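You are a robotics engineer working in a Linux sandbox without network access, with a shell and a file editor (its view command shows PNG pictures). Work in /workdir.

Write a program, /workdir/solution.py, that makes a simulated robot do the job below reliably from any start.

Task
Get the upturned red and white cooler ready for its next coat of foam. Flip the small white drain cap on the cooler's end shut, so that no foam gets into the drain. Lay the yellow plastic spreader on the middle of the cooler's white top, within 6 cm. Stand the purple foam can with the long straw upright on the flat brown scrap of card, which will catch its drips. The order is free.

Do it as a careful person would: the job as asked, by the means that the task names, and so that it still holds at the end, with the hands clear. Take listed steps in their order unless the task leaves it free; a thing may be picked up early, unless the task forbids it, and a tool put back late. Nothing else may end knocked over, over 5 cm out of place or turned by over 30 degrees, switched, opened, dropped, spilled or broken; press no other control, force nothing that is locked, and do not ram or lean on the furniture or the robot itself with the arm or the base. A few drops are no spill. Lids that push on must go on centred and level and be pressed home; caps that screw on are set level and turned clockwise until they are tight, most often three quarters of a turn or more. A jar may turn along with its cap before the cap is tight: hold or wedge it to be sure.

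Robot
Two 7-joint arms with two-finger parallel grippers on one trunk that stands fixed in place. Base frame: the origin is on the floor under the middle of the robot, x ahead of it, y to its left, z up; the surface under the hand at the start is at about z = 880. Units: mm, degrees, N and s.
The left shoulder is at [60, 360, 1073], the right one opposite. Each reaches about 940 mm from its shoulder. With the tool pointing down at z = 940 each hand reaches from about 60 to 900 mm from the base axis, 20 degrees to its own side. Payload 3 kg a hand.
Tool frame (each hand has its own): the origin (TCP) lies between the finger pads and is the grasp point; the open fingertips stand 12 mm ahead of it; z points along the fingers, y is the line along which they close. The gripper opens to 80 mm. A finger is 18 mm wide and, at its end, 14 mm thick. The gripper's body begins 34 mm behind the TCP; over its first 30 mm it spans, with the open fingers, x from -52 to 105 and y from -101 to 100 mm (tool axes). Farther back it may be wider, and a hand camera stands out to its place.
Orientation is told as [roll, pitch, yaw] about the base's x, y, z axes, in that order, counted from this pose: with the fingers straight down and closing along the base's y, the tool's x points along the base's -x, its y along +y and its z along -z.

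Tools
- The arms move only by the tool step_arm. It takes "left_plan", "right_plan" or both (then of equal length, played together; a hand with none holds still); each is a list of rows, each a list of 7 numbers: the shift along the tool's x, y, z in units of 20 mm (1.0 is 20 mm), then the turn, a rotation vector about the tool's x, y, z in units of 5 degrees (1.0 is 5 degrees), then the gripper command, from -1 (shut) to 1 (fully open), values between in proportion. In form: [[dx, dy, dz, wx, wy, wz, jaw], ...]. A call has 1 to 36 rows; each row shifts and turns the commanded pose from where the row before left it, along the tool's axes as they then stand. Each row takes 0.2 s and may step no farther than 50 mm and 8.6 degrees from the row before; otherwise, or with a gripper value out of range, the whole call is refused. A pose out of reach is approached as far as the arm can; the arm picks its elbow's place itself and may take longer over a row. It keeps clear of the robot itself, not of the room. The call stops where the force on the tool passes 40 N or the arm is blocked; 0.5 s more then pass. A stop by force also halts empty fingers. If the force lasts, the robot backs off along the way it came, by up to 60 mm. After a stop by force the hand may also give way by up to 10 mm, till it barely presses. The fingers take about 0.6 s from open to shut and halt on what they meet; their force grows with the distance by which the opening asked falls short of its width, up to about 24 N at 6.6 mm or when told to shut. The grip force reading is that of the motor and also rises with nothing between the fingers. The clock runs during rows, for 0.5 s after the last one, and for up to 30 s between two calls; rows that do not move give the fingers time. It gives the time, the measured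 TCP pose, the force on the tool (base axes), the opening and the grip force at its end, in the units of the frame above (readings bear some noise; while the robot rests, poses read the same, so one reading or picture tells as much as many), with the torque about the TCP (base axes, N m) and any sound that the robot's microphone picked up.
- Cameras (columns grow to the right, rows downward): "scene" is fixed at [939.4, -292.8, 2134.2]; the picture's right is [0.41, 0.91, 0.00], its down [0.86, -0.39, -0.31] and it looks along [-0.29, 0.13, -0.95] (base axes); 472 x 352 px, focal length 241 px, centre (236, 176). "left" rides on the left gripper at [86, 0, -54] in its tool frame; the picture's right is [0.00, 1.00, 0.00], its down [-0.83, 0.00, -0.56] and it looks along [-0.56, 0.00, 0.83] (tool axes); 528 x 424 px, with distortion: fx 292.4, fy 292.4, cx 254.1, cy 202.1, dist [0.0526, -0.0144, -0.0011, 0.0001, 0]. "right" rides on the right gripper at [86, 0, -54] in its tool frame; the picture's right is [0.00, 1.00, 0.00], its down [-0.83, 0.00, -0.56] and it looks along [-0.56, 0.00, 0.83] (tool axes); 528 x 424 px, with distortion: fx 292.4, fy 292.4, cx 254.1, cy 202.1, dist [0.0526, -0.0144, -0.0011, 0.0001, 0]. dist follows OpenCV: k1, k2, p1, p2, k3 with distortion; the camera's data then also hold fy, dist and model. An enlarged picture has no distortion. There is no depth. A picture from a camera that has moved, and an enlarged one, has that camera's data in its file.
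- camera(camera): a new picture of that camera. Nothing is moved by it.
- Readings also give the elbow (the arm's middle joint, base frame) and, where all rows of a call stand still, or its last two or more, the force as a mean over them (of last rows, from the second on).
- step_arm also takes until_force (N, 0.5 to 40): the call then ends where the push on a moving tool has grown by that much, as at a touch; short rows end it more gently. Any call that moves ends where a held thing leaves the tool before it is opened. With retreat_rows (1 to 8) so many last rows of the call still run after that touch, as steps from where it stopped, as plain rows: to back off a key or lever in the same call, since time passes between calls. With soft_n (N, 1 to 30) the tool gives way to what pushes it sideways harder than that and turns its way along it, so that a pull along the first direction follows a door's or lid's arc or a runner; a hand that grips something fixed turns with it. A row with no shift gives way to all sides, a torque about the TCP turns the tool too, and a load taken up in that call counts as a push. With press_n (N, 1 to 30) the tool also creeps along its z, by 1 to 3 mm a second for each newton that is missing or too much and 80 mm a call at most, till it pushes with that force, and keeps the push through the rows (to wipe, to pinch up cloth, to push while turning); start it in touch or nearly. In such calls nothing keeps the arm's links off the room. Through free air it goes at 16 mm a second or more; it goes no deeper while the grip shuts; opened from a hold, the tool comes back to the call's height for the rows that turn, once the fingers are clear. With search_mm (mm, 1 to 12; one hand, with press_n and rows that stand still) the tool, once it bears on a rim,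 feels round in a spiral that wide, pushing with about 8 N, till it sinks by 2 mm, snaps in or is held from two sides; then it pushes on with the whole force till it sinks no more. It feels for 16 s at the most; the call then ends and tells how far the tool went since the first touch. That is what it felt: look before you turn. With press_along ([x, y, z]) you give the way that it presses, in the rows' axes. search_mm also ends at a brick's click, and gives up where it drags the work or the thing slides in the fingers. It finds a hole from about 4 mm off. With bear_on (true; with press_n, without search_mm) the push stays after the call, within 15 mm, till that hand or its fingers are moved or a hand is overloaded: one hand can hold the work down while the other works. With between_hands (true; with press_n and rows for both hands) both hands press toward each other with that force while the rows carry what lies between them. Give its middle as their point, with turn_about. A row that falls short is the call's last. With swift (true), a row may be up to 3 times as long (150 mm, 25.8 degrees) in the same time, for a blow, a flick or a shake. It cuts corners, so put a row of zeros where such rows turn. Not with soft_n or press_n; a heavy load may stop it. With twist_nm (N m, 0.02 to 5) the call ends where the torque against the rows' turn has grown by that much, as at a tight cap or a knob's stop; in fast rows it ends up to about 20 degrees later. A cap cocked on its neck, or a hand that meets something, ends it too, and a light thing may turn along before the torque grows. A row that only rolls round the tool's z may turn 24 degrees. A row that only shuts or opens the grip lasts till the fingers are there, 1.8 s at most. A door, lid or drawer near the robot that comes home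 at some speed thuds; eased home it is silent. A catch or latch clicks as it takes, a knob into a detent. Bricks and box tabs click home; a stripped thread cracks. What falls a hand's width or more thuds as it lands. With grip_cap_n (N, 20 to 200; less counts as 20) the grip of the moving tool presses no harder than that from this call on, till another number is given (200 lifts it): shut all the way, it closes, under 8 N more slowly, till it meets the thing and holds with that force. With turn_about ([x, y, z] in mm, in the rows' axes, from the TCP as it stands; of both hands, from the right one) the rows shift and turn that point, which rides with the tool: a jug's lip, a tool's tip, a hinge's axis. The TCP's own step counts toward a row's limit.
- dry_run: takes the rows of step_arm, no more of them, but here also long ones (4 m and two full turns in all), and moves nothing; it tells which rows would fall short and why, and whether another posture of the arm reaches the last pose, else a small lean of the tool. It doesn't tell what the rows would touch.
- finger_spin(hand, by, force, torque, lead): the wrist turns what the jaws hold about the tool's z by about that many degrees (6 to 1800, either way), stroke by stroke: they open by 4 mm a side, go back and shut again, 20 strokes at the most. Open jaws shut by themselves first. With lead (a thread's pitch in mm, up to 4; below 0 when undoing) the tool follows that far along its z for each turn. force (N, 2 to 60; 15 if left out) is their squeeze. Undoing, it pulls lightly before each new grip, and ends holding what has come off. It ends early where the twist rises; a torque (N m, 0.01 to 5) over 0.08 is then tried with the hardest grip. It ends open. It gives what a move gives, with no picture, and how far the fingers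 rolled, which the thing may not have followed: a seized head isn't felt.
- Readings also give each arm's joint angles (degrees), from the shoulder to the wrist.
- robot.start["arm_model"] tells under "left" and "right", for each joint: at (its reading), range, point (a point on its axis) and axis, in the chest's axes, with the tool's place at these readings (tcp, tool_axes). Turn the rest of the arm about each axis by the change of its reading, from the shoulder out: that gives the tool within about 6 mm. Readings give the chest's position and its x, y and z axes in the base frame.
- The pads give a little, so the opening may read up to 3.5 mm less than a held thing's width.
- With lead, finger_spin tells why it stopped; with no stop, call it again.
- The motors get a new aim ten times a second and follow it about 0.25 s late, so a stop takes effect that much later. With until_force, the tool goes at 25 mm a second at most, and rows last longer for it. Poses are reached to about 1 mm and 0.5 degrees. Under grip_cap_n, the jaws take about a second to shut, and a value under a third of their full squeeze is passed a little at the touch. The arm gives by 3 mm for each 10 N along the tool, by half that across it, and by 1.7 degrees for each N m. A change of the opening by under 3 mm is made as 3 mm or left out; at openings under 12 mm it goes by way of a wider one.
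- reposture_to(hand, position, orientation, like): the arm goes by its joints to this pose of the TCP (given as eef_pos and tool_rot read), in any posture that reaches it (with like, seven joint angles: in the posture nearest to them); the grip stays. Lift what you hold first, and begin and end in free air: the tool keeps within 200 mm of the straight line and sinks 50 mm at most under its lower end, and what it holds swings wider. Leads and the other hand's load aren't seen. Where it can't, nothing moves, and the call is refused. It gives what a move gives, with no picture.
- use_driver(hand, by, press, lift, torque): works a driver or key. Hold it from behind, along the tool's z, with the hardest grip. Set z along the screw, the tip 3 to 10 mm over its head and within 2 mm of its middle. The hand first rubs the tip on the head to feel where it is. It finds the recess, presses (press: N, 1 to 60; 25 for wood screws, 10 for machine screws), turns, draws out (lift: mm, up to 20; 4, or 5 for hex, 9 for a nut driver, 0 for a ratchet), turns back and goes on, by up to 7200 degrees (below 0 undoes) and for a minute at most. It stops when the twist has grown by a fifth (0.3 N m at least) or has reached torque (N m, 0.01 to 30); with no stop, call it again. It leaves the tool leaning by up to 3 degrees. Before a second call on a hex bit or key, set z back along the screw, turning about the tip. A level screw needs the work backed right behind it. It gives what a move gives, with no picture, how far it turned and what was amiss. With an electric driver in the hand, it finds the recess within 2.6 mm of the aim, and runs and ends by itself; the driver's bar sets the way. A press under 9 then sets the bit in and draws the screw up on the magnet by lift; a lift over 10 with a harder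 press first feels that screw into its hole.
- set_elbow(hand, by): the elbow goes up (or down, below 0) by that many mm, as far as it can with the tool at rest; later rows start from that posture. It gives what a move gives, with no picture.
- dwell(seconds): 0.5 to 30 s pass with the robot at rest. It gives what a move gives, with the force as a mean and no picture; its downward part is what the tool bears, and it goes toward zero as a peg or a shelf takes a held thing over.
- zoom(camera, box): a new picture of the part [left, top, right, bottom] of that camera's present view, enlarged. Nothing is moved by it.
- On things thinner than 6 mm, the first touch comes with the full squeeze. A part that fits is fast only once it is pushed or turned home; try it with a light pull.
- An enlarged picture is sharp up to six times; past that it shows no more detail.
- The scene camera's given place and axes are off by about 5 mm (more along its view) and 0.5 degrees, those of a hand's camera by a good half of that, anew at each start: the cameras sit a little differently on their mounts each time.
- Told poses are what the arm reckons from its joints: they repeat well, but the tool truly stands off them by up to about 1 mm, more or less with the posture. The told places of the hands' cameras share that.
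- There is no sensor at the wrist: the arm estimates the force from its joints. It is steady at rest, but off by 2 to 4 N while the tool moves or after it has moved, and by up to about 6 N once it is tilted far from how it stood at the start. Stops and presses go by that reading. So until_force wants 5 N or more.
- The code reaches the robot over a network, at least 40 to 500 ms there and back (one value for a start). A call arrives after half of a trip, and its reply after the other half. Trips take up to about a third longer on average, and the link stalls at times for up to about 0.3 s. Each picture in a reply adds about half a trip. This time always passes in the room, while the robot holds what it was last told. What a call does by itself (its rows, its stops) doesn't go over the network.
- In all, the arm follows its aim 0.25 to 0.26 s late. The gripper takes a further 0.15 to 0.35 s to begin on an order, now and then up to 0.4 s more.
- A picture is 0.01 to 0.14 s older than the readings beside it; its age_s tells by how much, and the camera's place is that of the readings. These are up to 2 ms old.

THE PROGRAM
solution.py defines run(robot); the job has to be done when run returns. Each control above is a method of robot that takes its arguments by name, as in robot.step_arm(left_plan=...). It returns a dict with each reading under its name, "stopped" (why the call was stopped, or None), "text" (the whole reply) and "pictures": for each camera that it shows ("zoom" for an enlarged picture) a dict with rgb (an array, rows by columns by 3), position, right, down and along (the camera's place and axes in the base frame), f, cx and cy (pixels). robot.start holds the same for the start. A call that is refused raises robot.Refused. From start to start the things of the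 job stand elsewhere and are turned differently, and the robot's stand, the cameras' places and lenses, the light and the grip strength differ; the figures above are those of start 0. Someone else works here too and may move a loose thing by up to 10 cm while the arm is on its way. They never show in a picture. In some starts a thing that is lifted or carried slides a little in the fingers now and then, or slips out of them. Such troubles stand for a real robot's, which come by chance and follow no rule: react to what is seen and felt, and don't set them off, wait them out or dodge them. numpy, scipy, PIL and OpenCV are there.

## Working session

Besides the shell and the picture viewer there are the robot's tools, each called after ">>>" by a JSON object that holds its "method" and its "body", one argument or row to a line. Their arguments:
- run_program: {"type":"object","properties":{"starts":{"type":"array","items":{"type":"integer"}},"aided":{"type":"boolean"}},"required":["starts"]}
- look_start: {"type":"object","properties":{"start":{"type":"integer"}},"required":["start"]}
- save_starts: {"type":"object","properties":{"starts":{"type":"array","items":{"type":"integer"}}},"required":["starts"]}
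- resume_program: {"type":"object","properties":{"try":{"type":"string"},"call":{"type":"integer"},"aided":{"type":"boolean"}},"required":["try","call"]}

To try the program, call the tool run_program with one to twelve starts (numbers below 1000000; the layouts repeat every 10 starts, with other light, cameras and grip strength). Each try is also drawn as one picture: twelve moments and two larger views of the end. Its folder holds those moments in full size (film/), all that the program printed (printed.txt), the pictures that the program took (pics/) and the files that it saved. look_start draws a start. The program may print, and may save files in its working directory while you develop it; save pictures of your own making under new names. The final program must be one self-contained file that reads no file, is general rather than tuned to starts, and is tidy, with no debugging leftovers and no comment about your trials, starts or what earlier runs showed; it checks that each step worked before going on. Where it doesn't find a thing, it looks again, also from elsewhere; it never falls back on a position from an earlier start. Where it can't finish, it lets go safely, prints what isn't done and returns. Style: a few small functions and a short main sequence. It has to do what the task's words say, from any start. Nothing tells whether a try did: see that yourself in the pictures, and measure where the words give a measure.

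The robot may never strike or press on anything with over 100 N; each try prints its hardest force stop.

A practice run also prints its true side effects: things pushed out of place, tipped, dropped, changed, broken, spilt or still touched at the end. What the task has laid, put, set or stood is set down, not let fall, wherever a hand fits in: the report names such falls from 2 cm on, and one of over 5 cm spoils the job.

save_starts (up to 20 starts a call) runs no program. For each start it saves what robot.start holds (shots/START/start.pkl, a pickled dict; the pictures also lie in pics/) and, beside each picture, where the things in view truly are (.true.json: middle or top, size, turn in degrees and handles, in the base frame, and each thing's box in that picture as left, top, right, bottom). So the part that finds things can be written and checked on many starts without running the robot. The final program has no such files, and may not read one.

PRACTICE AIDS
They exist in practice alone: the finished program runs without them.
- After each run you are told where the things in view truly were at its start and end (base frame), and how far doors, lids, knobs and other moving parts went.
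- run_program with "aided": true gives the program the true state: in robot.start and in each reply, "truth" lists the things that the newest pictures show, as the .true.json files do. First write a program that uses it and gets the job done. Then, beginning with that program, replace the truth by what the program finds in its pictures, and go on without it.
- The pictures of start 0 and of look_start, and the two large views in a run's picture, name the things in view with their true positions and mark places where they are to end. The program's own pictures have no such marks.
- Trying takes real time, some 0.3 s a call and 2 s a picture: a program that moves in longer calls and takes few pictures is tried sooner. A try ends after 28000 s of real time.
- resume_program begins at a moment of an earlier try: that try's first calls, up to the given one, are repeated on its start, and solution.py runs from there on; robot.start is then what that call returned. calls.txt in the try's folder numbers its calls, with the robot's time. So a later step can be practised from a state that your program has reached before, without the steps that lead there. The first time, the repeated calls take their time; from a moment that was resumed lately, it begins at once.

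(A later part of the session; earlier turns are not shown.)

View /workdir/view/a.png

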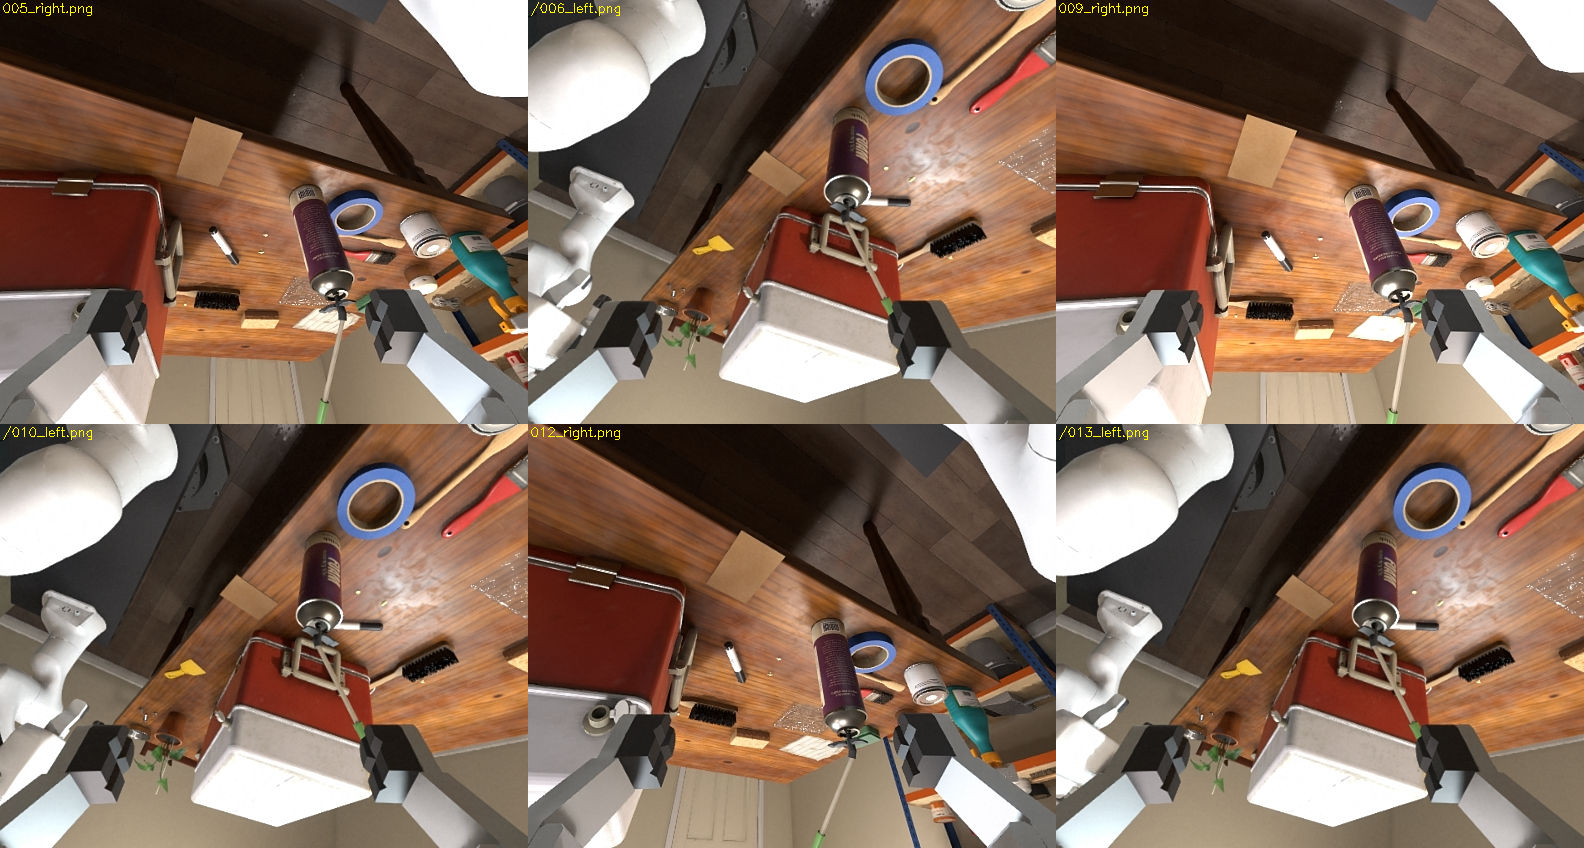

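```bash
cd /workdir; ls; cat src/j_see.py; cat src/k_steps.py
```

```text
base.py
build.sh
dev.py
exp1.py
exp2.py
exp3.py
exp4.py
f1.txt
f2.txt
fake.py
fake2.py
final_v1.py
grid.py
kin.py
lay.py
lib.py
log.txt
mont.py
pics
runs
shots
solution.py
src
start0
summ.py
t1.py
t10.py
t11.py
t12.py
t13.py
t14.py
t15.py
t16.py
t17.py
t18.py
t19.py
t2.py
t20.py
t21.py
t22.py
t23.py
t24.py
t25.py
t26.py
t27.py
t28.py
t29.py
t3.py
t30.py
t31.py
t32.py
t33.py
t4.py
t5.py
t6.py
t7.py
t8.py
t9.py
view
# ---------------------------------------------------------------- looking

def table_views(job, arms):
    """Fresh views for flat things on the table, with what the cooler and the can hide ruled out."""
    views = [arm.view() for arm in arms]
    for view in views:
        view.hide(carry(on_table(job.cooler), np.r_[COOLER_TOP[0], COOLER_RIM[0], COOLER_FOOT[0]]))
        view.hide(carry(on_table(job.can), np.r_[circle(CAN_RADIUS + 2, 0)[0], circle(CAN_RADIUS + 2, 205)[0]]))
    return views


def work_area(job):
    """The centre and the half sizes of the table within reach."""
    return np.array((job.cooler[0] - 180, 50)), (230, 640)


def see_cooler(job):
    """Find the cooler, drawing the hands back for a wider view if need be."""
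    pictures = job.robot.start["pictures"]
    views = [View(pictures["scene"])] + [arm.view(pictures[arm.side]) for arm in job.arms]
    for _ in range(4):
        place, fit = find_cooler(views)
        if fit > 0.08:
            job.cooler = find_cooler(views[1:], place)[0]
            job.drain = on_table(job.cooler) @ DRAIN
            return
        for arm in job.arms:
            arm.move(shift(x=-30, z=30) @ arm.pose)
        views = [View(job.robot.camera(camera="scene")["pictures"]["scene"])] + [arm.view() for arm in job.arms]
    raise Trouble("the cooler wasn't found")


def seek(job, spot, name, likely):
    """Look at a likely place, from various sides, and in between all over the table, till spot(job) finds its thing."""
    x = job.cooler[0] - 280
    for attempt, target in enumerate((likely, likely, (x, 370), (x, -270), likely, (x, 50), job.cooler, (x, 560))):
        height = COOLER_HEIGHT if job.cooler_gap(np.array([(*target[:2], TABLE, 0)])) < 0 else 60
        azimuth = job.random.uniform(-30, 70) if attempt else 30
        job.look_at((*target[:2], TABLE + height), (azimuth, 45, 480), (25, 8, 70))
        if spot(job):
            return
    raise Trouble(f"the {name} wasn't found")


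def spot_can(job, arms=None):
    """Look for the can with both hands, or with the given ones near its last place."""
    views = {arm: arm.view() for arm in job.arms}
    area = (job.can, (130, 130)) if arms else work_area(job)
    place, fit = find_can([views[arm] for arm in arms or job.arms], *area)
    yaw, straw_fit = find_straw(views.values(), place)
    if job.can is not None and np.linalg.norm(place - job.can[:2]) < 12 and (arms or straw_fit < 0.5):
        yaw, straw_fit = job.can[2], 1.0
    found = fit > 0.35 and straw_fit >= 0.5
    if found:
        job.can = np.r_[place, yaw]
    return found


def spot_card(job):
    """Look for the card; less of it needs to show where it was last seen, as the can may stand on it."""
    views = table_views(job, job.arms)
    place, fit = find_card(views, *work_area(job))
    found = fit > 0.33
    if not found and job.card is not None:
        place, fit = find_card(views, job.card, (10, 10))
        found = fit > 0.15
    if found:
        job.card = place
    return found


def spot_spreader(job, arms=None):
    """Look for the spreader on the table and on the cooler, or with the given hands near its last place."""
    areas = {COOLER_HEIGHT: (job.cooler, (240, 300)), 0: work_area(job)}
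    for height, area in ({job.spreader_height: (job.spreader, (130, 130))} if arms else areas).items():
        views = [arm.view() for arm in arms or job.arms] if height else table_views(job, arms or job.arms)
        place, fit = find_spreader(views, *area, height)
        if fit > 0.45:
            job.spreader, job.spreader_height = place, height
            return True
    return False


# ---------------------------------------------------------------- handling

def close_in(job, arm, route, options, spot):
    """Go along the first two legs of a route, looking after each move and following the thing if it has moved."""
    stage = 1
    for _ in range(8):
        legs = route(options)
        job.check(arm, legs[stage:])
        arm.move(legs[stage].poses[0], step=25)
        if not (spot(job, [arm]) or spot(job, job.arms)):
            raise Trouble("it is out of sight")
        legs = route(options)
        goal = legs[stage].poses[0]
        if np.linalg.norm((goal - arm.pose)[:3, 3]) < 6 and np.linalg.norm(twist(goal, arm.pose)) < 0.1:
            if stage == 2:
                return [leg.poses[0] for leg in legs[3:]]
            stage = 2
    raise Trouble("it keeps moving")


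def touch_down(arm, pose):
    """Lower the hand till it, or what it holds, bears on something; that is expected at this pose's height."""
    for over, step in ((7, 2), (-8, 1), (-8, 1)):
        if arm.pose[2, 3] > pose[2, 3] + 3:
            arm.move(shift(z=pose[2, 3] + over - arm.pose[2, 3]) @ arm.pose, step=step, until_force=6)


def transfer(arm, width, take, lifted, over, put, step):
    """Grip a thing of this width, carry it and set it down; where that is barred, it is put back."""
    def holds():
        return abs(arm.width - width) < 10

    arm.grip(0)
    try:
        for pose in (lifted, over):
            if not holds():
                raise Trouble("it isn't in the fingers")
            arm.move(pose, step=step)
        touch_down(arm, put)
    except Trouble:
        if holds():
            arm.move(lifted, step=step)
            touch_down(arm, take)
        raise
    finally:
        arm.grip(80)


# ---------------------------------------------------------------- the three steps

def cap_is_shut(job):
    for _ in range(3):
        target, yaw = job.drain[:3, 3], job.cooler[2]
        views = [job.look_at(target, (yaw, elevation, 190), spread).view()
                 for elevation, spread in ((30, (20, 10, 20)), (82, (40, 6, 20)))]
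        drain, angle, fit = find_drain(views, job.drain)
        if fit > 0.45:
            job.drain, job.cap_angle = drain, angle
            return angle < 6
        job.cooler = find_cooler([arm.view() for arm in job.arms] + views[:1], job.cooler)[0]
        job.drain = on_table(job.cooler) @ DRAIN
    raise Trouble("the drain wasn't found")


def shut_cap(job):
    """Sweep the cap round its hinge with the edge of the shut fingers."""
    arc = carry(turn("z", -np.linspace(135, 8, 68)), [(-7, -26, 0)])[:, 0]
    path = np.r_[[(-80, 42, 50), (-70, 42, 0), (-12, 42, 0)], arc, arc[-1] + [(5, 0, 0), (-60, 0, 0), (-60, 0, 50)]]

    def route(options, path=path[[0, 2, 20, 40, -4, -1]]):
        pitch, yaw = options.T
        hand = turn("z", job.cooler[2] + yaw) @ turn("y", -pitch) @ DOWN @ shift(9, 14, -12)
        return [Leg(shift(*place) @ hand, job.fixtures(drain=index == 0), 0 if index else 80)
                for index, place in enumerate(carry(job.drain, path))]

    arm, options = job.begin(route, (56, 0), (12, 20))
    _, ready, beside, *sweep, pressed, clear, above = (leg.poses[0] for leg in route(options, path))
    arm.grip(0)
    try:
        arm.move(ready, beside, step=15)
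        arm.move(sweep[0], step=2, until_force=18)
        arm.move(*sweep[1:], step=2.5, until_force=18)
        if "click" not in arm.reply["text"]:
            arm.move(pressed, step=0.5, until_force=7)
    finally:
        arm.move(clear, above, step=15)
        arm.grip(80)


def spreader_is_laid(job):
    if not spot_spreader(job):
        in_front = carry(on_table(job.cooler), [(-300, -40, 0)])[0]
        seek(job, spot_spreader, "spreader", in_front if job.spreader is None else job.spreader)
    return job.spreader_height > 0 and np.linalg.norm(job.spreader[:2] - job.cooler[:2]) < 45


def fingertips_down(tilt):
    """Hand poses, tilted in the plane of the fingers, whose fingertips just reach the origin's height."""
    return shift(z=12 * np.cos(np.radians(tilt)) + 9 * np.abs(np.sin(np.radians(tilt)))) @ DOWN @ turn("y", tilt)


def draw_out_spreader(job, distance):
    """Slide the spreader away from the cooler's wall under the shut fingertips."""
    away = shift(*-distance * on_table(job.cooler)[:3, 0])

    def route(options):
        along, yaw, tilt = options.T
        place = on_table(job.spreader) @ shift(along, 0, 8) @ turn("z", job.cooler[2] - job.spreader[2] + yaw)
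        press = place @ fingertips_down(tilt)
        path = (shift(z=380) @ press, shift(z=30) @ press, press, away @ press, shift(z=380) @ away @ press)
        return [Leg(poses, job.fixtures(), 0 if index else 80, lands=index > 0) for index, poses in enumerate(path)]

    arm, options = job.begin(route, (-15, 0, -10), (45, 40, 15))
    _, above, press, *_ = (leg.poses[0] for leg in route(options))
    arm.grip(0)
    try:
        arm.move(above, step=25)
        touch_down(arm, press)
        arm.move(away @ arm.pose, step=4, press_n=6)
    finally:
        arm.move(shift(z=TABLE + 390 - arm.pose[2, 3]) @ arm.pose)
        arm.grip(80)


def lay_spreader(job, halfway=False):
    """Take the spreader by the neck of its handle from above, and lay it on the middle of the cooler.

    Where no grip on the table reaches that far, it is laid on the near side of the top, to be taken anew.
    """
    def route(options):
        along, across, tilt, flip, yaw, short = options.T
        hold = shift(along) @ turn("z", 180 * (flip > 0)) @ fingertips_down(tilt)
        take = shift(z=job.spreader_height) @ on_table(job.spreader) @ shift(y=across) @ hold
        in_view = take @ turn("y", -tilt.clip(0)) @ shift(z=-150) @ turn("y", tilt.clip(0))
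        put = shift(job.cooler[0] - short, job.cooler[1], TABLE + COOLER_HEIGHT) @ turn("z", yaw) @ hold
        rise = COOLER_HEIGHT + 35 - job.spreader_height
        path = [(shift(z=max(rise + 30, 160)) @ take, 80), (in_view, 80), (shift(z=30) @ take, 80), (take, 80),
                (shift(z=rise) @ take, 30), (shift(z=30) @ put, 30), (put, 30), (put @ shift(z=-90), 80)]
        return [Leg(poses, job.fixtures(), width, lands=index > 0) for index, (poses, width) in enumerate(path)]

    try:
        arm, options = job.begin(route, (-5, 0, 8, 0, 0, 85 if halfway else 12), (6, 14, 35, 1, 180, 16))
    except Trouble:
        if halfway or job.spreader_height:
            raise
        gap = job.cooler_gap(np.array([(*job.spreader[:2], TABLE, 0)]))
        return draw_out_spreader(job, 120 - gap) if gap < 105 else lay_spreader(job, halfway=True)
    try:
        take, lifted, over, put, _ = close_in(job, arm, route, options, spot_spreader)
        touch_down(arm, take)
        transfer(arm, 27, take, lifted, over, put, step=25)
    finally:
        if arm.pose[2, 3] < TABLE + COOLER_HEIGHT:
            arm.move(shift(z=TABLE + 390 - arm.pose[2, 3]) @ arm.pose)
        else:
            arm.move(arm.pose @ shift(z=-90))


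def can_is_on_card(job):
    seek(job, spot_can, "can", job.can)
    if not spot_card(job):
        seek(job, spot_card, "card", job.can if job.card is None else job.card)
    offset = np.linalg.inv(on_table(job.card)) @ on_table(job.can)
    return abs(offset[0, 3]) < 25 and abs(offset[1, 3]) < 14


def stand_can(job):
    """Take the can from the side with a level hand, and stand it on the middle of the card."""
    def route(options):
        azimuth, back, swing = options.T
        hold = turn("y", 90) @ turn("z", 180) @ shift(z=-5)
        take = shift(*job.can[:2], TABLE + 150) @ turn("z", azimuth) @ hold
        put = shift(*job.card[:2], TABLE + 153) @ turn("z", azimuth + swing) @ hold
        load = placed(np.linalg.inv(take) @ on_table(job.can), CAN)
        whole, head, free = (job.fixtures(can=parts) for parts in (CAN, CAN_HEAD, CAN[:0]))
        behind = shift(z=-back)
        return [Leg(shift(z=260) @ take @ behind @ turn("y", -30), whole), Leg(take @ behind, whole),
                Leg(take @ shift(z=-50), whole), Leg(take, head), Leg(shift(z=32) @ take, free, 66, load),
                Leg(shift(z=29) @ put, free, 66, load), Leg(put, free, 80, load),
                Leg(put @ behind, free), Leg(shift(z=260) @ put @ behind @ turn("y", -30), free)]

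    arm, options = job.begin(route, (20, 115, 0), (130, 35, 120))
    spot_can(job, job.arms)
    try:
        take, lifted, over, put, *_ = close_in(job, arm, route, options, spot_can)
        arm.move(take, step=12)
        transfer(arm, 64, take, lifted, over, put, step=7)
        job.can = np.r_[job.card[:2], job.can[2] + options[0, 2]]
    finally:
        back = arm.pose @ shift(z=-options[0, 1])
        arm.move(back, step=15)
        arm.move(shift(z=260) @ back @ turn("y", -30))


# ---------------------------------------------------------------- the job

CAP_STEP = "shut the drain cap", cap_is_shut, shut_cap
SPREADER_STEP = "lay the spreader on the cooler", spreader_is_laid, lay_spreader
CAN_STEP = "stand the can on the card", can_is_on_card, stand_can


def see_to(job, name, is_done, do):
    """Do a step till the pictures show that it is done; False if that never comes."""
    for attempts_left in range(10, -1, -1):
        try:
            if is_done(job):
                return True
            if attempts_left:
                do(job)
        except (Trouble, job.robot.Refused) as trouble:
            print(f"Trying to {name}: {trouble}")
    return False


def run(robot):
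    job = Job(robot)
    try:
        see_cooler(job)
        seek(job, spot_can, "can", (job.cooler[0] - 280, 370))
    except (Trouble, robot.Refused) as trouble:
        print(f"Nothing is done: {trouble}")
        return
    # The spreader lies loose while the can is moved, so it is checked once more at the end.
    done = {step[0]: see_to(job, *step) for step in (CAP_STEP, SPREADER_STEP, CAN_STEP, SPREADER_STEP)}
    undone = [name for name in done if not done[name]]
    print("Not done: " + "; ".join(undone) if undone else "All done.")
```

```bash
cd /workdir; cat src/a_head.py src/b_geo.py src/c_shapes.py src/d_view.py src/e_find.py
```

```text
"""Shut the cooler's drain cap, lay the spreader on the cooler, stand the foam can on the card.

Things are found by fitting their outlines to the pictures. Moves are chosen by following many
possible hand paths with a model of the arm and taking the one with the most room.
Lengths are in mm, angles in degrees, poses are 4 x 4 matrices in the base frame.
"""
from collections import namedtuple

import cv2
import numpy as np
from scipy.spatial.transform import Rotation

TABLE = 880.0


class Trouble(Exception):
    """A step can't go on as it was planned."""


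# ---------------------------------------------------------------- geometry

def shift(x=0.0, y=0.0, z=0.0):
    """Poses that only shift; the arguments may be arrays."""
    offset = np.stack(np.broadcast_arrays(x, y, z), -1)
    pose = np.tile(np.eye(4), offset.shape[:-1] + (1, 1))
    pose[..., :3, 3] = offset
    return pose


def turn(axis, angle):
    """Poses that only turn about the axis 'x', 'y' or 'z'; the angle may be an array."""
    angle = np.radians(angle)
    i, j = {"x": (1, 2), "y": (2, 0), "z": (0, 1)}[axis]
    pose = shift(np.zeros(np.shape(angle)))
    pose[..., i, i] = pose[..., j, j] = np.cos(angle)
    pose[..., j, i], pose[..., i, j] = np.sin(angle), -np.sin(angle)
    return pose


def on_table(place):
    """Poses for rows of (x, y, yaw)."""
    place = np.asarray(place, float)
    return shift(place[..., 0], place[..., 1], TABLE) @ turn("z", place[..., 2])


def carry(pose, points):
    """Points given in a pose's frame, in the frame that the pose is given in."""
    return np.asarray(points, float) @ np.swapaxes(pose[..., :3, :3], -1, -2) + pose[..., None, :3, 3]


def twist(a, b):
    """The rotation vectors (radians, base axes) that turn poses a into poses b."""
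    return Rotation.from_matrix(b[..., :3, :3] @ np.swapaxes(a[..., :3, :3], -1, -2)).as_rotvec()


def combos(*choices):
    """Every combination of the choices, one per row."""
    return np.stack(np.meshgrid(*choices, indexing="ij"), -1).reshape(-1, len(choices)).astype(float)


def rounded(half_x, half_y, radius):
    """The corners of a rounded rectangle, counter-clockwise."""
    angle = np.radians(np.linspace(0, 90, 7) + np.arange(0, 360, 90)[:, None])
    centres = np.array([(1, 1), (-1, 1), (-1, -1), (1, -1)]) * (half_x - radius, half_y - radius)
    return (centres[:, None] + radius * np.stack([np.cos(angle), np.sin(angle)], -1)).reshape(-1, 2)


def outline(corners, z, count):
    """Evenly spread points on a flat counter-clockwise polygon, and the outward normals there."""
    ring = np.array([*corners, corners[0]], float)
    run = np.r_[0, np.cumsum(np.linalg.norm(np.diff(ring, axis=0), axis=1))]
    at = (np.arange(count) + 0.5) * run[-1] / count
    here, ahead = (np.array([np.interp(s, run, c) for c in ring.T]) for s in (at, at + 0.01))
    dx, dy = (ahead - here) / np.linalg.norm(ahead - here, axis=0)
    return np.c_[here.T, np.full(count, z)], np.c_[dy, -dx, np.zeros(count)]


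# ---------------------------------------------------------------- the things, in their own frames

# Cooler: x points away from the robot, y along the cooler toward its drain end, z up from the table.
COOLER_HEIGHT = 314.0
COOLER_TOP = outline(rounded(153, 263, 20), 311, 48)
COOLER_RIM = outline(rounded(170, 287, 28), 220, 48)
COOLER_FOOT = outline(rounded(168, 285, 28), 48, 48)
COOLER_BLOCKS = np.array([(166, 280, 314, 20), (173, 289, 232, 24),      # half sizes, height, corner radius
                          (85, 316, 135, 5), (181, 210, 70, 5)], float)
# Drain: origin on the cap's leaning hinge, x into the wall, z along the hinge; the shut cap points along -y.
DRAIN = shift(-183, 257.5, 250) @ turn("y", 14)
SPOUT = turn("y", -14 - 90) @ shift(y=-13)                               # z out of the level spout
DRAIN_PARTS = ((rounded(14, 14, 14), -21, -15, False, (90, 150)),        # plan, from z, to z, hinged, two shades
               (rounded(8.2, 8.2, 8.2), -15, -1, False, (210, 60)),
               (rounded(5.5, 5.5, 5.5), -1.1, -1, False, (250, 250)),
               (rounded(2.5, 2.3, 1) + (0, 12.3), -1.5, 3, True, (120, 230)),
               (rounded(4.5, 4, 1) - (0, 14), 2, 4, True, (100, 200)),
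               (rounded(10.5, 10.5, 10.5), -0.7, 5, True, (160, 40)))
SPREADER_SIDE = np.array([(-76.5, 9), (-72, 13.5), (-60, 17.5), (-30, 15), (2, 12), (14, 15.5), (22, 29),
                          (31, 34), (76.5, 38.5)])
SPREADER = outline(np.r_[SPREADER_SIDE * (1, -1), SPREADER_SIDE[::-1]], 3, 56)
CARD = outline([(60, -40), (60, 40), (-60, 40), (-60, -40)], 2.5, 40)
CAN_RADIUS = 33.0
STRAW = np.linspace((0, 0, 250), (104, 0, 352), 9)                       # its last points are the green tip


def circle(radius, z, count=24):
    return outline(rounded(radius, radius, radius), z, count)


def finger_edges():
    """Edges of the open fingers that the hand's camera sees, in the tool frame."""
    edges = [((7, 41, 11.4), (7, 53, 11.4), (0, 0, 1)), ((7, 54.6, 10.4), (7, 55.2, -2.6), (0, 1, 0)),
             ((7, 49.8, 10.4), (7, 50.2, -2.6), (0, 1, 0)), ((7, 42, -3.7), (7, 49, -3.7), (0, 0, -1)),
             ((-11, 41.5, -3.6), (-11, 48, -3.6), (-1, 0, 0))]
    points = np.concatenate([np.linspace(a, b, 6) for a, b, _ in edges])
    normals = np.repeat([normal for *_, normal in edges], 6, 0)
    return np.r_[points, points * (1, -1, 1)], np.r_[normals, normals * (1, -1, 1)]


# ---------------------------------------------------------------- pictures

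class View:
    """A picture without distortion, as logarithmic colour ratios; hidden pixels are NaN."""

    def __init__(self, picture, mount_error=0.0):
        lens = np.array([[picture["f"], 0, picture["cx"] - 0.5],
                         [0, picture.get("fy", picture["f"]), picture["cy"] - 0.5], [0, 0, 1]])
        rgb = cv2.GaussianBlur(np.asarray(picture["rgb"], np.float32), (0, 0), 0.7)
        if "dist" in picture:
            rgb = cv2.undistort(rgb, lens, np.asarray(picture["dist"], float))
        self.eye = np.asarray(picture["position"], float) + mount_error
        self.focal = picture["f"]
        axes = np.array([picture["right"], picture["down"], picture["along"]], float)
        self.matrix = lens @ np.c_[axes, -axes @ self.eye]
        red, green, blue = np.moveaxis(np.log(rgb + 6), -1, 0)
        self.tones = {"red": red - green, "yellow": green - blue, "light": green,
                      "green": 2 * green - red - blue, "grey": np.minimum(blue - red, -0.2),
                      "purple": np.minimum(red - green, 0.3 + blue - green)}
        self.hidden = np.zeros(green.shape, np.uint8)

    def pixels(self, poses, points):
        """Columns, rows and depths of the points for each of the poses."""
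        points = np.c_[points, np.ones(len(points))].T.astype(np.float32)
        u, v, depth = np.moveaxis((self.matrix @ poses).astype(np.float32) @ points, -2, 0)
        scale = np.maximum(depth, 1e-3)
        return u / scale, v / scale, depth

    def hide(self, points):
        """Rule out the convex hull of some points, as far as they lie before the camera."""
        u, v, depth = self.pixels(np.eye(4), points)
        corners = np.c_[u, v][depth > 5]
        if len(corners) > 2:
            cv2.fillConvexPoly(self.hidden, cv2.convexHull(corners.astype(np.int32)), 1)

    def sample(self, tone, poses, points):
        u, v, depth = self.pixels(poses, points)
        image = np.where(self.hidden, np.float32("nan"), self.tones[tone])
        u = np.where(depth > 5, np.clip(u, -9, 9999), -9).astype(np.float32)
        return cv2.remap(image, u, np.clip(v, -9, 9999), cv2.INTER_LINEAR, borderValue=float("nan"))

    def step(self, tone, poses, shape, reach, full):
        """How much higher a tone is inside an outline than outside at each of its points, from -1 to 1."""
        points, normals = shape
        inside, outside = (self.sample(tone, poses, points + side * reach * normals) for side in (-1, 1))
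        return np.clip((inside - outside) / full, -1, 1)

    def edge(self, tone, poses, shape, reach, full):
        """The mean step along an outline; what is unseen counts as none."""
        return np.nan_to_num(self.step(tone, poses, shape, reach, full)).mean(-1)

    def border(self, poses, shape, reach, tones=(("red", 0.3), ("yellow", 0.3), ("light", 0.6))):
        """How much the tones differ across an outline, either way, from 0 to 1."""
        steps = [self.step(tone, poses, shape, reach, full) for tone, full in tones]
        return np.nan_to_num(np.abs(steps)).mean((0, -1))

    def share(self, tone, poses, points, low, high):
        """The share of the points at which a tone has risen from low to high."""
        return np.nan_to_num(np.clip((self.sample(tone, poses, points) - low) / (high - low), 0, 1)).mean(-1)


def edge_field(images, faint):
    """Which way the edges in some images run, whichever side is lighter; a faint edge counts half."""
    field = sum((cv2.Sobel(image, -1, 1, 0) + 1j * cv2.Sobel(image, -1, 0, 1)) ** 2 for image in images) / 64
    field /= np.abs(field) + faint ** 2
    return np.dstack([field.real, field.imag]).astype(np.float32)


def agreed(fits):
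    """One fit from those in several views, of which some may not show the thing."""
    return (np.max(fits, 0) + np.mean(fits, 0)) / 2


def search(score, centre, span, step, rounds=9):
    """The best parameters within centre +- span, and their score(parameters, scale): coarse to fine."""
    tries = combos(*(c + np.arange(-(s // d), s // d + 1) * d for c, s, d in zip(centre, span, step)))
    around = combos(*[(-1, 0, 1)] * len(step)) * step
    for scale in 0.7 ** np.arange(rounds):
        scores = np.concatenate([score(part, scale) for part in np.array_split(tries, 1 + len(tries) // 20000)])
        best = tries[np.argsort(-scores)[:max(3, int(40 * scale ** 2))]]
        tries = np.unique((best[:, None] + around * scale / 2).reshape(-1, len(step)), axis=0)
    return best[0], scores.max()


# ---------------------------------------------------------------- finding things

def find_mount_error(view, tool):
    """How far a hand's camera sits off its told place (tool axes), from where it sees the fingers."""
    edges = finger_edges()

    def score(error, scale):
        return view.border(tool @ shift(*-error.T), edges, max(0.5, 1.5 * scale), [("light", 0.8)])
    error, fit = search(score, (0, 0, 0), (8, 8, 8), (1, 1, 1))
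    return error if fit > 0.45 else np.zeros(3)


def find_cooler(views, near=None):
    """The cooler's (x, y, yaw) by its white top and red wall, and how well that fits."""
    coarse = 40 if near is None else 8

    def score(place, scale):
        poses, reach = on_table(place), max(3, coarse * scale)
        fit = np.mean([view.edge(tone, poses, shape, reach, 0.5) for view in views for tone, shape in
                       (("grey", COOLER_TOP), ("grey", COOLER_RIM), ("red", COOLER_FOOT))], 0)
        return fit if near is None else fit - 1e-4 * np.abs((place - near) * (1, 1, 5)).sum(1)
    if near is None:
        return search(score, (750, -50, 0), (400, 440, 80), (40, 40, 8), rounds=12)
    return search(score, near, (24, 24, 3), (8, 8, 1.5))


def sketch_drain(view, drain, angle, centre):
    """A drawing of the drain with its cap at an angle, as the view would show it round a pixel."""
    image = np.zeros((161, 161), np.uint8)
    for plan, low, high, hinged, shades in DRAIN_PARTS:
        pose = drain @ turn("z", -angle * hinged) @ SPOUT
        ends = [np.c_[plan, np.full(len(plan), z)] for z in (low, high)]
        face = ends[int(carry(np.linalg.inv(pose), [view.eye])[0, 2] > high)]
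        for points, shade in zip((np.concatenate(ends), face), shades):
            corners = np.transpose(view.pixels(pose, points)[:2]) - centre + 80
            cv2.fillConvexPoly(image, cv2.convexHull(np.int32(corners * 16)), shade, cv2.LINE_AA, 4)
    return cv2.GaussianBlur(np.float32(image), (0, 0), 0.7)


def find_drain(views, near):
    """The drain's pose and the cap's angle, by the drawing whose edges match best, and how well they do."""
    angles, offsets = np.arange(0, 141, 4), combos(*[np.arange(-14, 14.1, 0.5)] * 2, (-2, -1, 0, 1, 2))
    fits = np.zeros((len(angles), len(offsets)))
    for view in views:
        pixels = np.transpose(view.pixels(near, offsets)[:2])
        centre = pixels[len(pixels) // 2]
        tones = [weight * cv2.getRectSubPix(view.tones[tone], (241, 241), centre.tolist())
                 for tone, weight in (("light", 1), ("red", 2), ("yellow", 3))]
        seen = edge_field(tones, 0.03)
        for row, angle in zip(fits, angles):
            drawn = edge_field([sketch_drain(view, near, angle, centre)], 4)
            match = cv2.matchTemplate(seen, drawn, cv2.TM_CCORR) / np.linalg.norm(drawn, axis=2).sum()
            row += cv2.remap(match, pixels[None] - centre + 40, None, cv2.INTER_LINEAR)[0] / len(views)
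    angle, offset = np.unravel_index(fits.argmax(), fits.shape)
    return near @ shift(*offsets[offset]), angles[angle], fits.max()


def find_spreader(views, centre, span, height=0.0):
    """The (x, y, yaw) of the spreader lying at a height over the table, and how well it fits."""
    body = np.array([(-60, 8, 6), (-40, 0, 6), (-15, 0, 6), (10, 0, 4), (40, 22, 2), (40, -22, 2), (65, 25, 2),
                     (65, -25, 2)])

    def score(place, scale):
        poses = shift(z=height) @ on_table(place)
        return np.max([view.edge("green", poses, SPREADER, max(1.5, 10 * scale), 0.4)
                       * (1 - view.share("green", poses, body, 0.4, 0.1))
                       * (1 - view.share("red", poses, body, 0.0, -0.1)) for view in views], 0)
    return search(score, (*centre[:2], 0), (*span, 180), (14, 14, 15), rounds=11)


def find_card(views, centre, span):
    """The card's (x, y, yaw): a plain rectangle that is lighter and less red than the wood round it."""
    body = np.c_[combos((-48, -24, 0, 24, 48), (-28, 0, 28)), np.full(15, 2.5)]

    def fit(view, poses, reach):
        edges = np.minimum(view.step("light", poses, CARD, reach, 0.12), -view.step("red", poses, CARD, reach, 0.06))
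        red = np.ma.masked_invalid(view.sample("red", poses, body))
        plain = np.clip(1.5 - red.std(1).filled(1) / 0.04, 0, 1) * (np.abs(red.mean(1).filled(0) - 0.29) < 0.15)
        return np.nan_to_num(np.maximum(edges, 0) - 0.3).mean(1) * plain * np.minimum(red.count(1) / 6, 1)

    def score(place, scale):
        return agreed([fit(view, on_table(place), max(3, 8 * scale)) for view in views])
    return search(score, (*centre[:2], 0), (*span, 90), (10, 10, 12), rounds=10)


def find_can(views, centre, span):
    """The standing can's (x, y) by its steel top, purple body, pale foot and flanks, and how well that fits."""
    rim, dome, arc = circle(34.5, 189.5), circle(27, 200, 12)[0], circle(CAN_RADIUS, 0)[0]
    arc = arc[arc[:, 0] > 12]
    up = np.tile((0, 0, 1.0), (len(arc), 1))
    body = np.concatenate([arc + up * z for z in (52, 100, 140, 178)])
    flanks = np.c_[np.zeros(16), combos((-1, 1), np.linspace(15, 180, 8))]

    def fit(view, place, reach):
        toward = view.eye[:2] - place
        poses = on_table(np.c_[place, np.degrees(np.arctan2(toward[:, 1], toward[:, 0]))])
        sine = CAN_RADIUS / max(60, np.linalg.norm(view.eye[:2] - centre[:2]))
        sides = flanks * (0, CAN_RADIUS / np.sqrt(1 - sine ** 2), 1), flanks * (0, 1, 0)
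        parts = (-view.edge("red", poses, rim, reach, 0.2),
                 view.edge("red", poses, (arc + up * 187, up), 1.5 * reach, 0.25),
                 view.edge("red", poses, (arc + up * 43, -up), 2 * reach, 0.2),
                 1.5 * view.border(poses, sides, reach), view.share("purple", poses, body, 0.15, 0.4))
        return np.mean(np.sqrt(np.maximum(parts, 0)), 0) ** 2 * view.share("red", poses, dome, 0.3, 0.2)

    def score(place, scale):
        return agreed([fit(view, place, max(2, 8 * scale)) for view in views])
    return search(score, centre[:2], span, (10, 10), rounds=11)


def find_straw(views, can):
    """The yaw toward which the can's straw leans, by its green tip, and how well that fits."""
    yaws = np.arange(-180.0, 180.0)
    poses = shift(*can[:2], TABLE) @ turn("z", yaws)
    tip = np.linspace(STRAW[-3], STRAW[-1], 5)[1:]
    fits = np.sum([view.share("green", poses, tip, 0.3, 0.6) * (1 - view.share("red", poses, tip, -0.1, 0.1))
                   for view in views], 0)
    fits = np.mean([np.roll(fits, k) for k in range(-2, 3)], 0)
    return yaws[fits.argmax()], fits.max()
```

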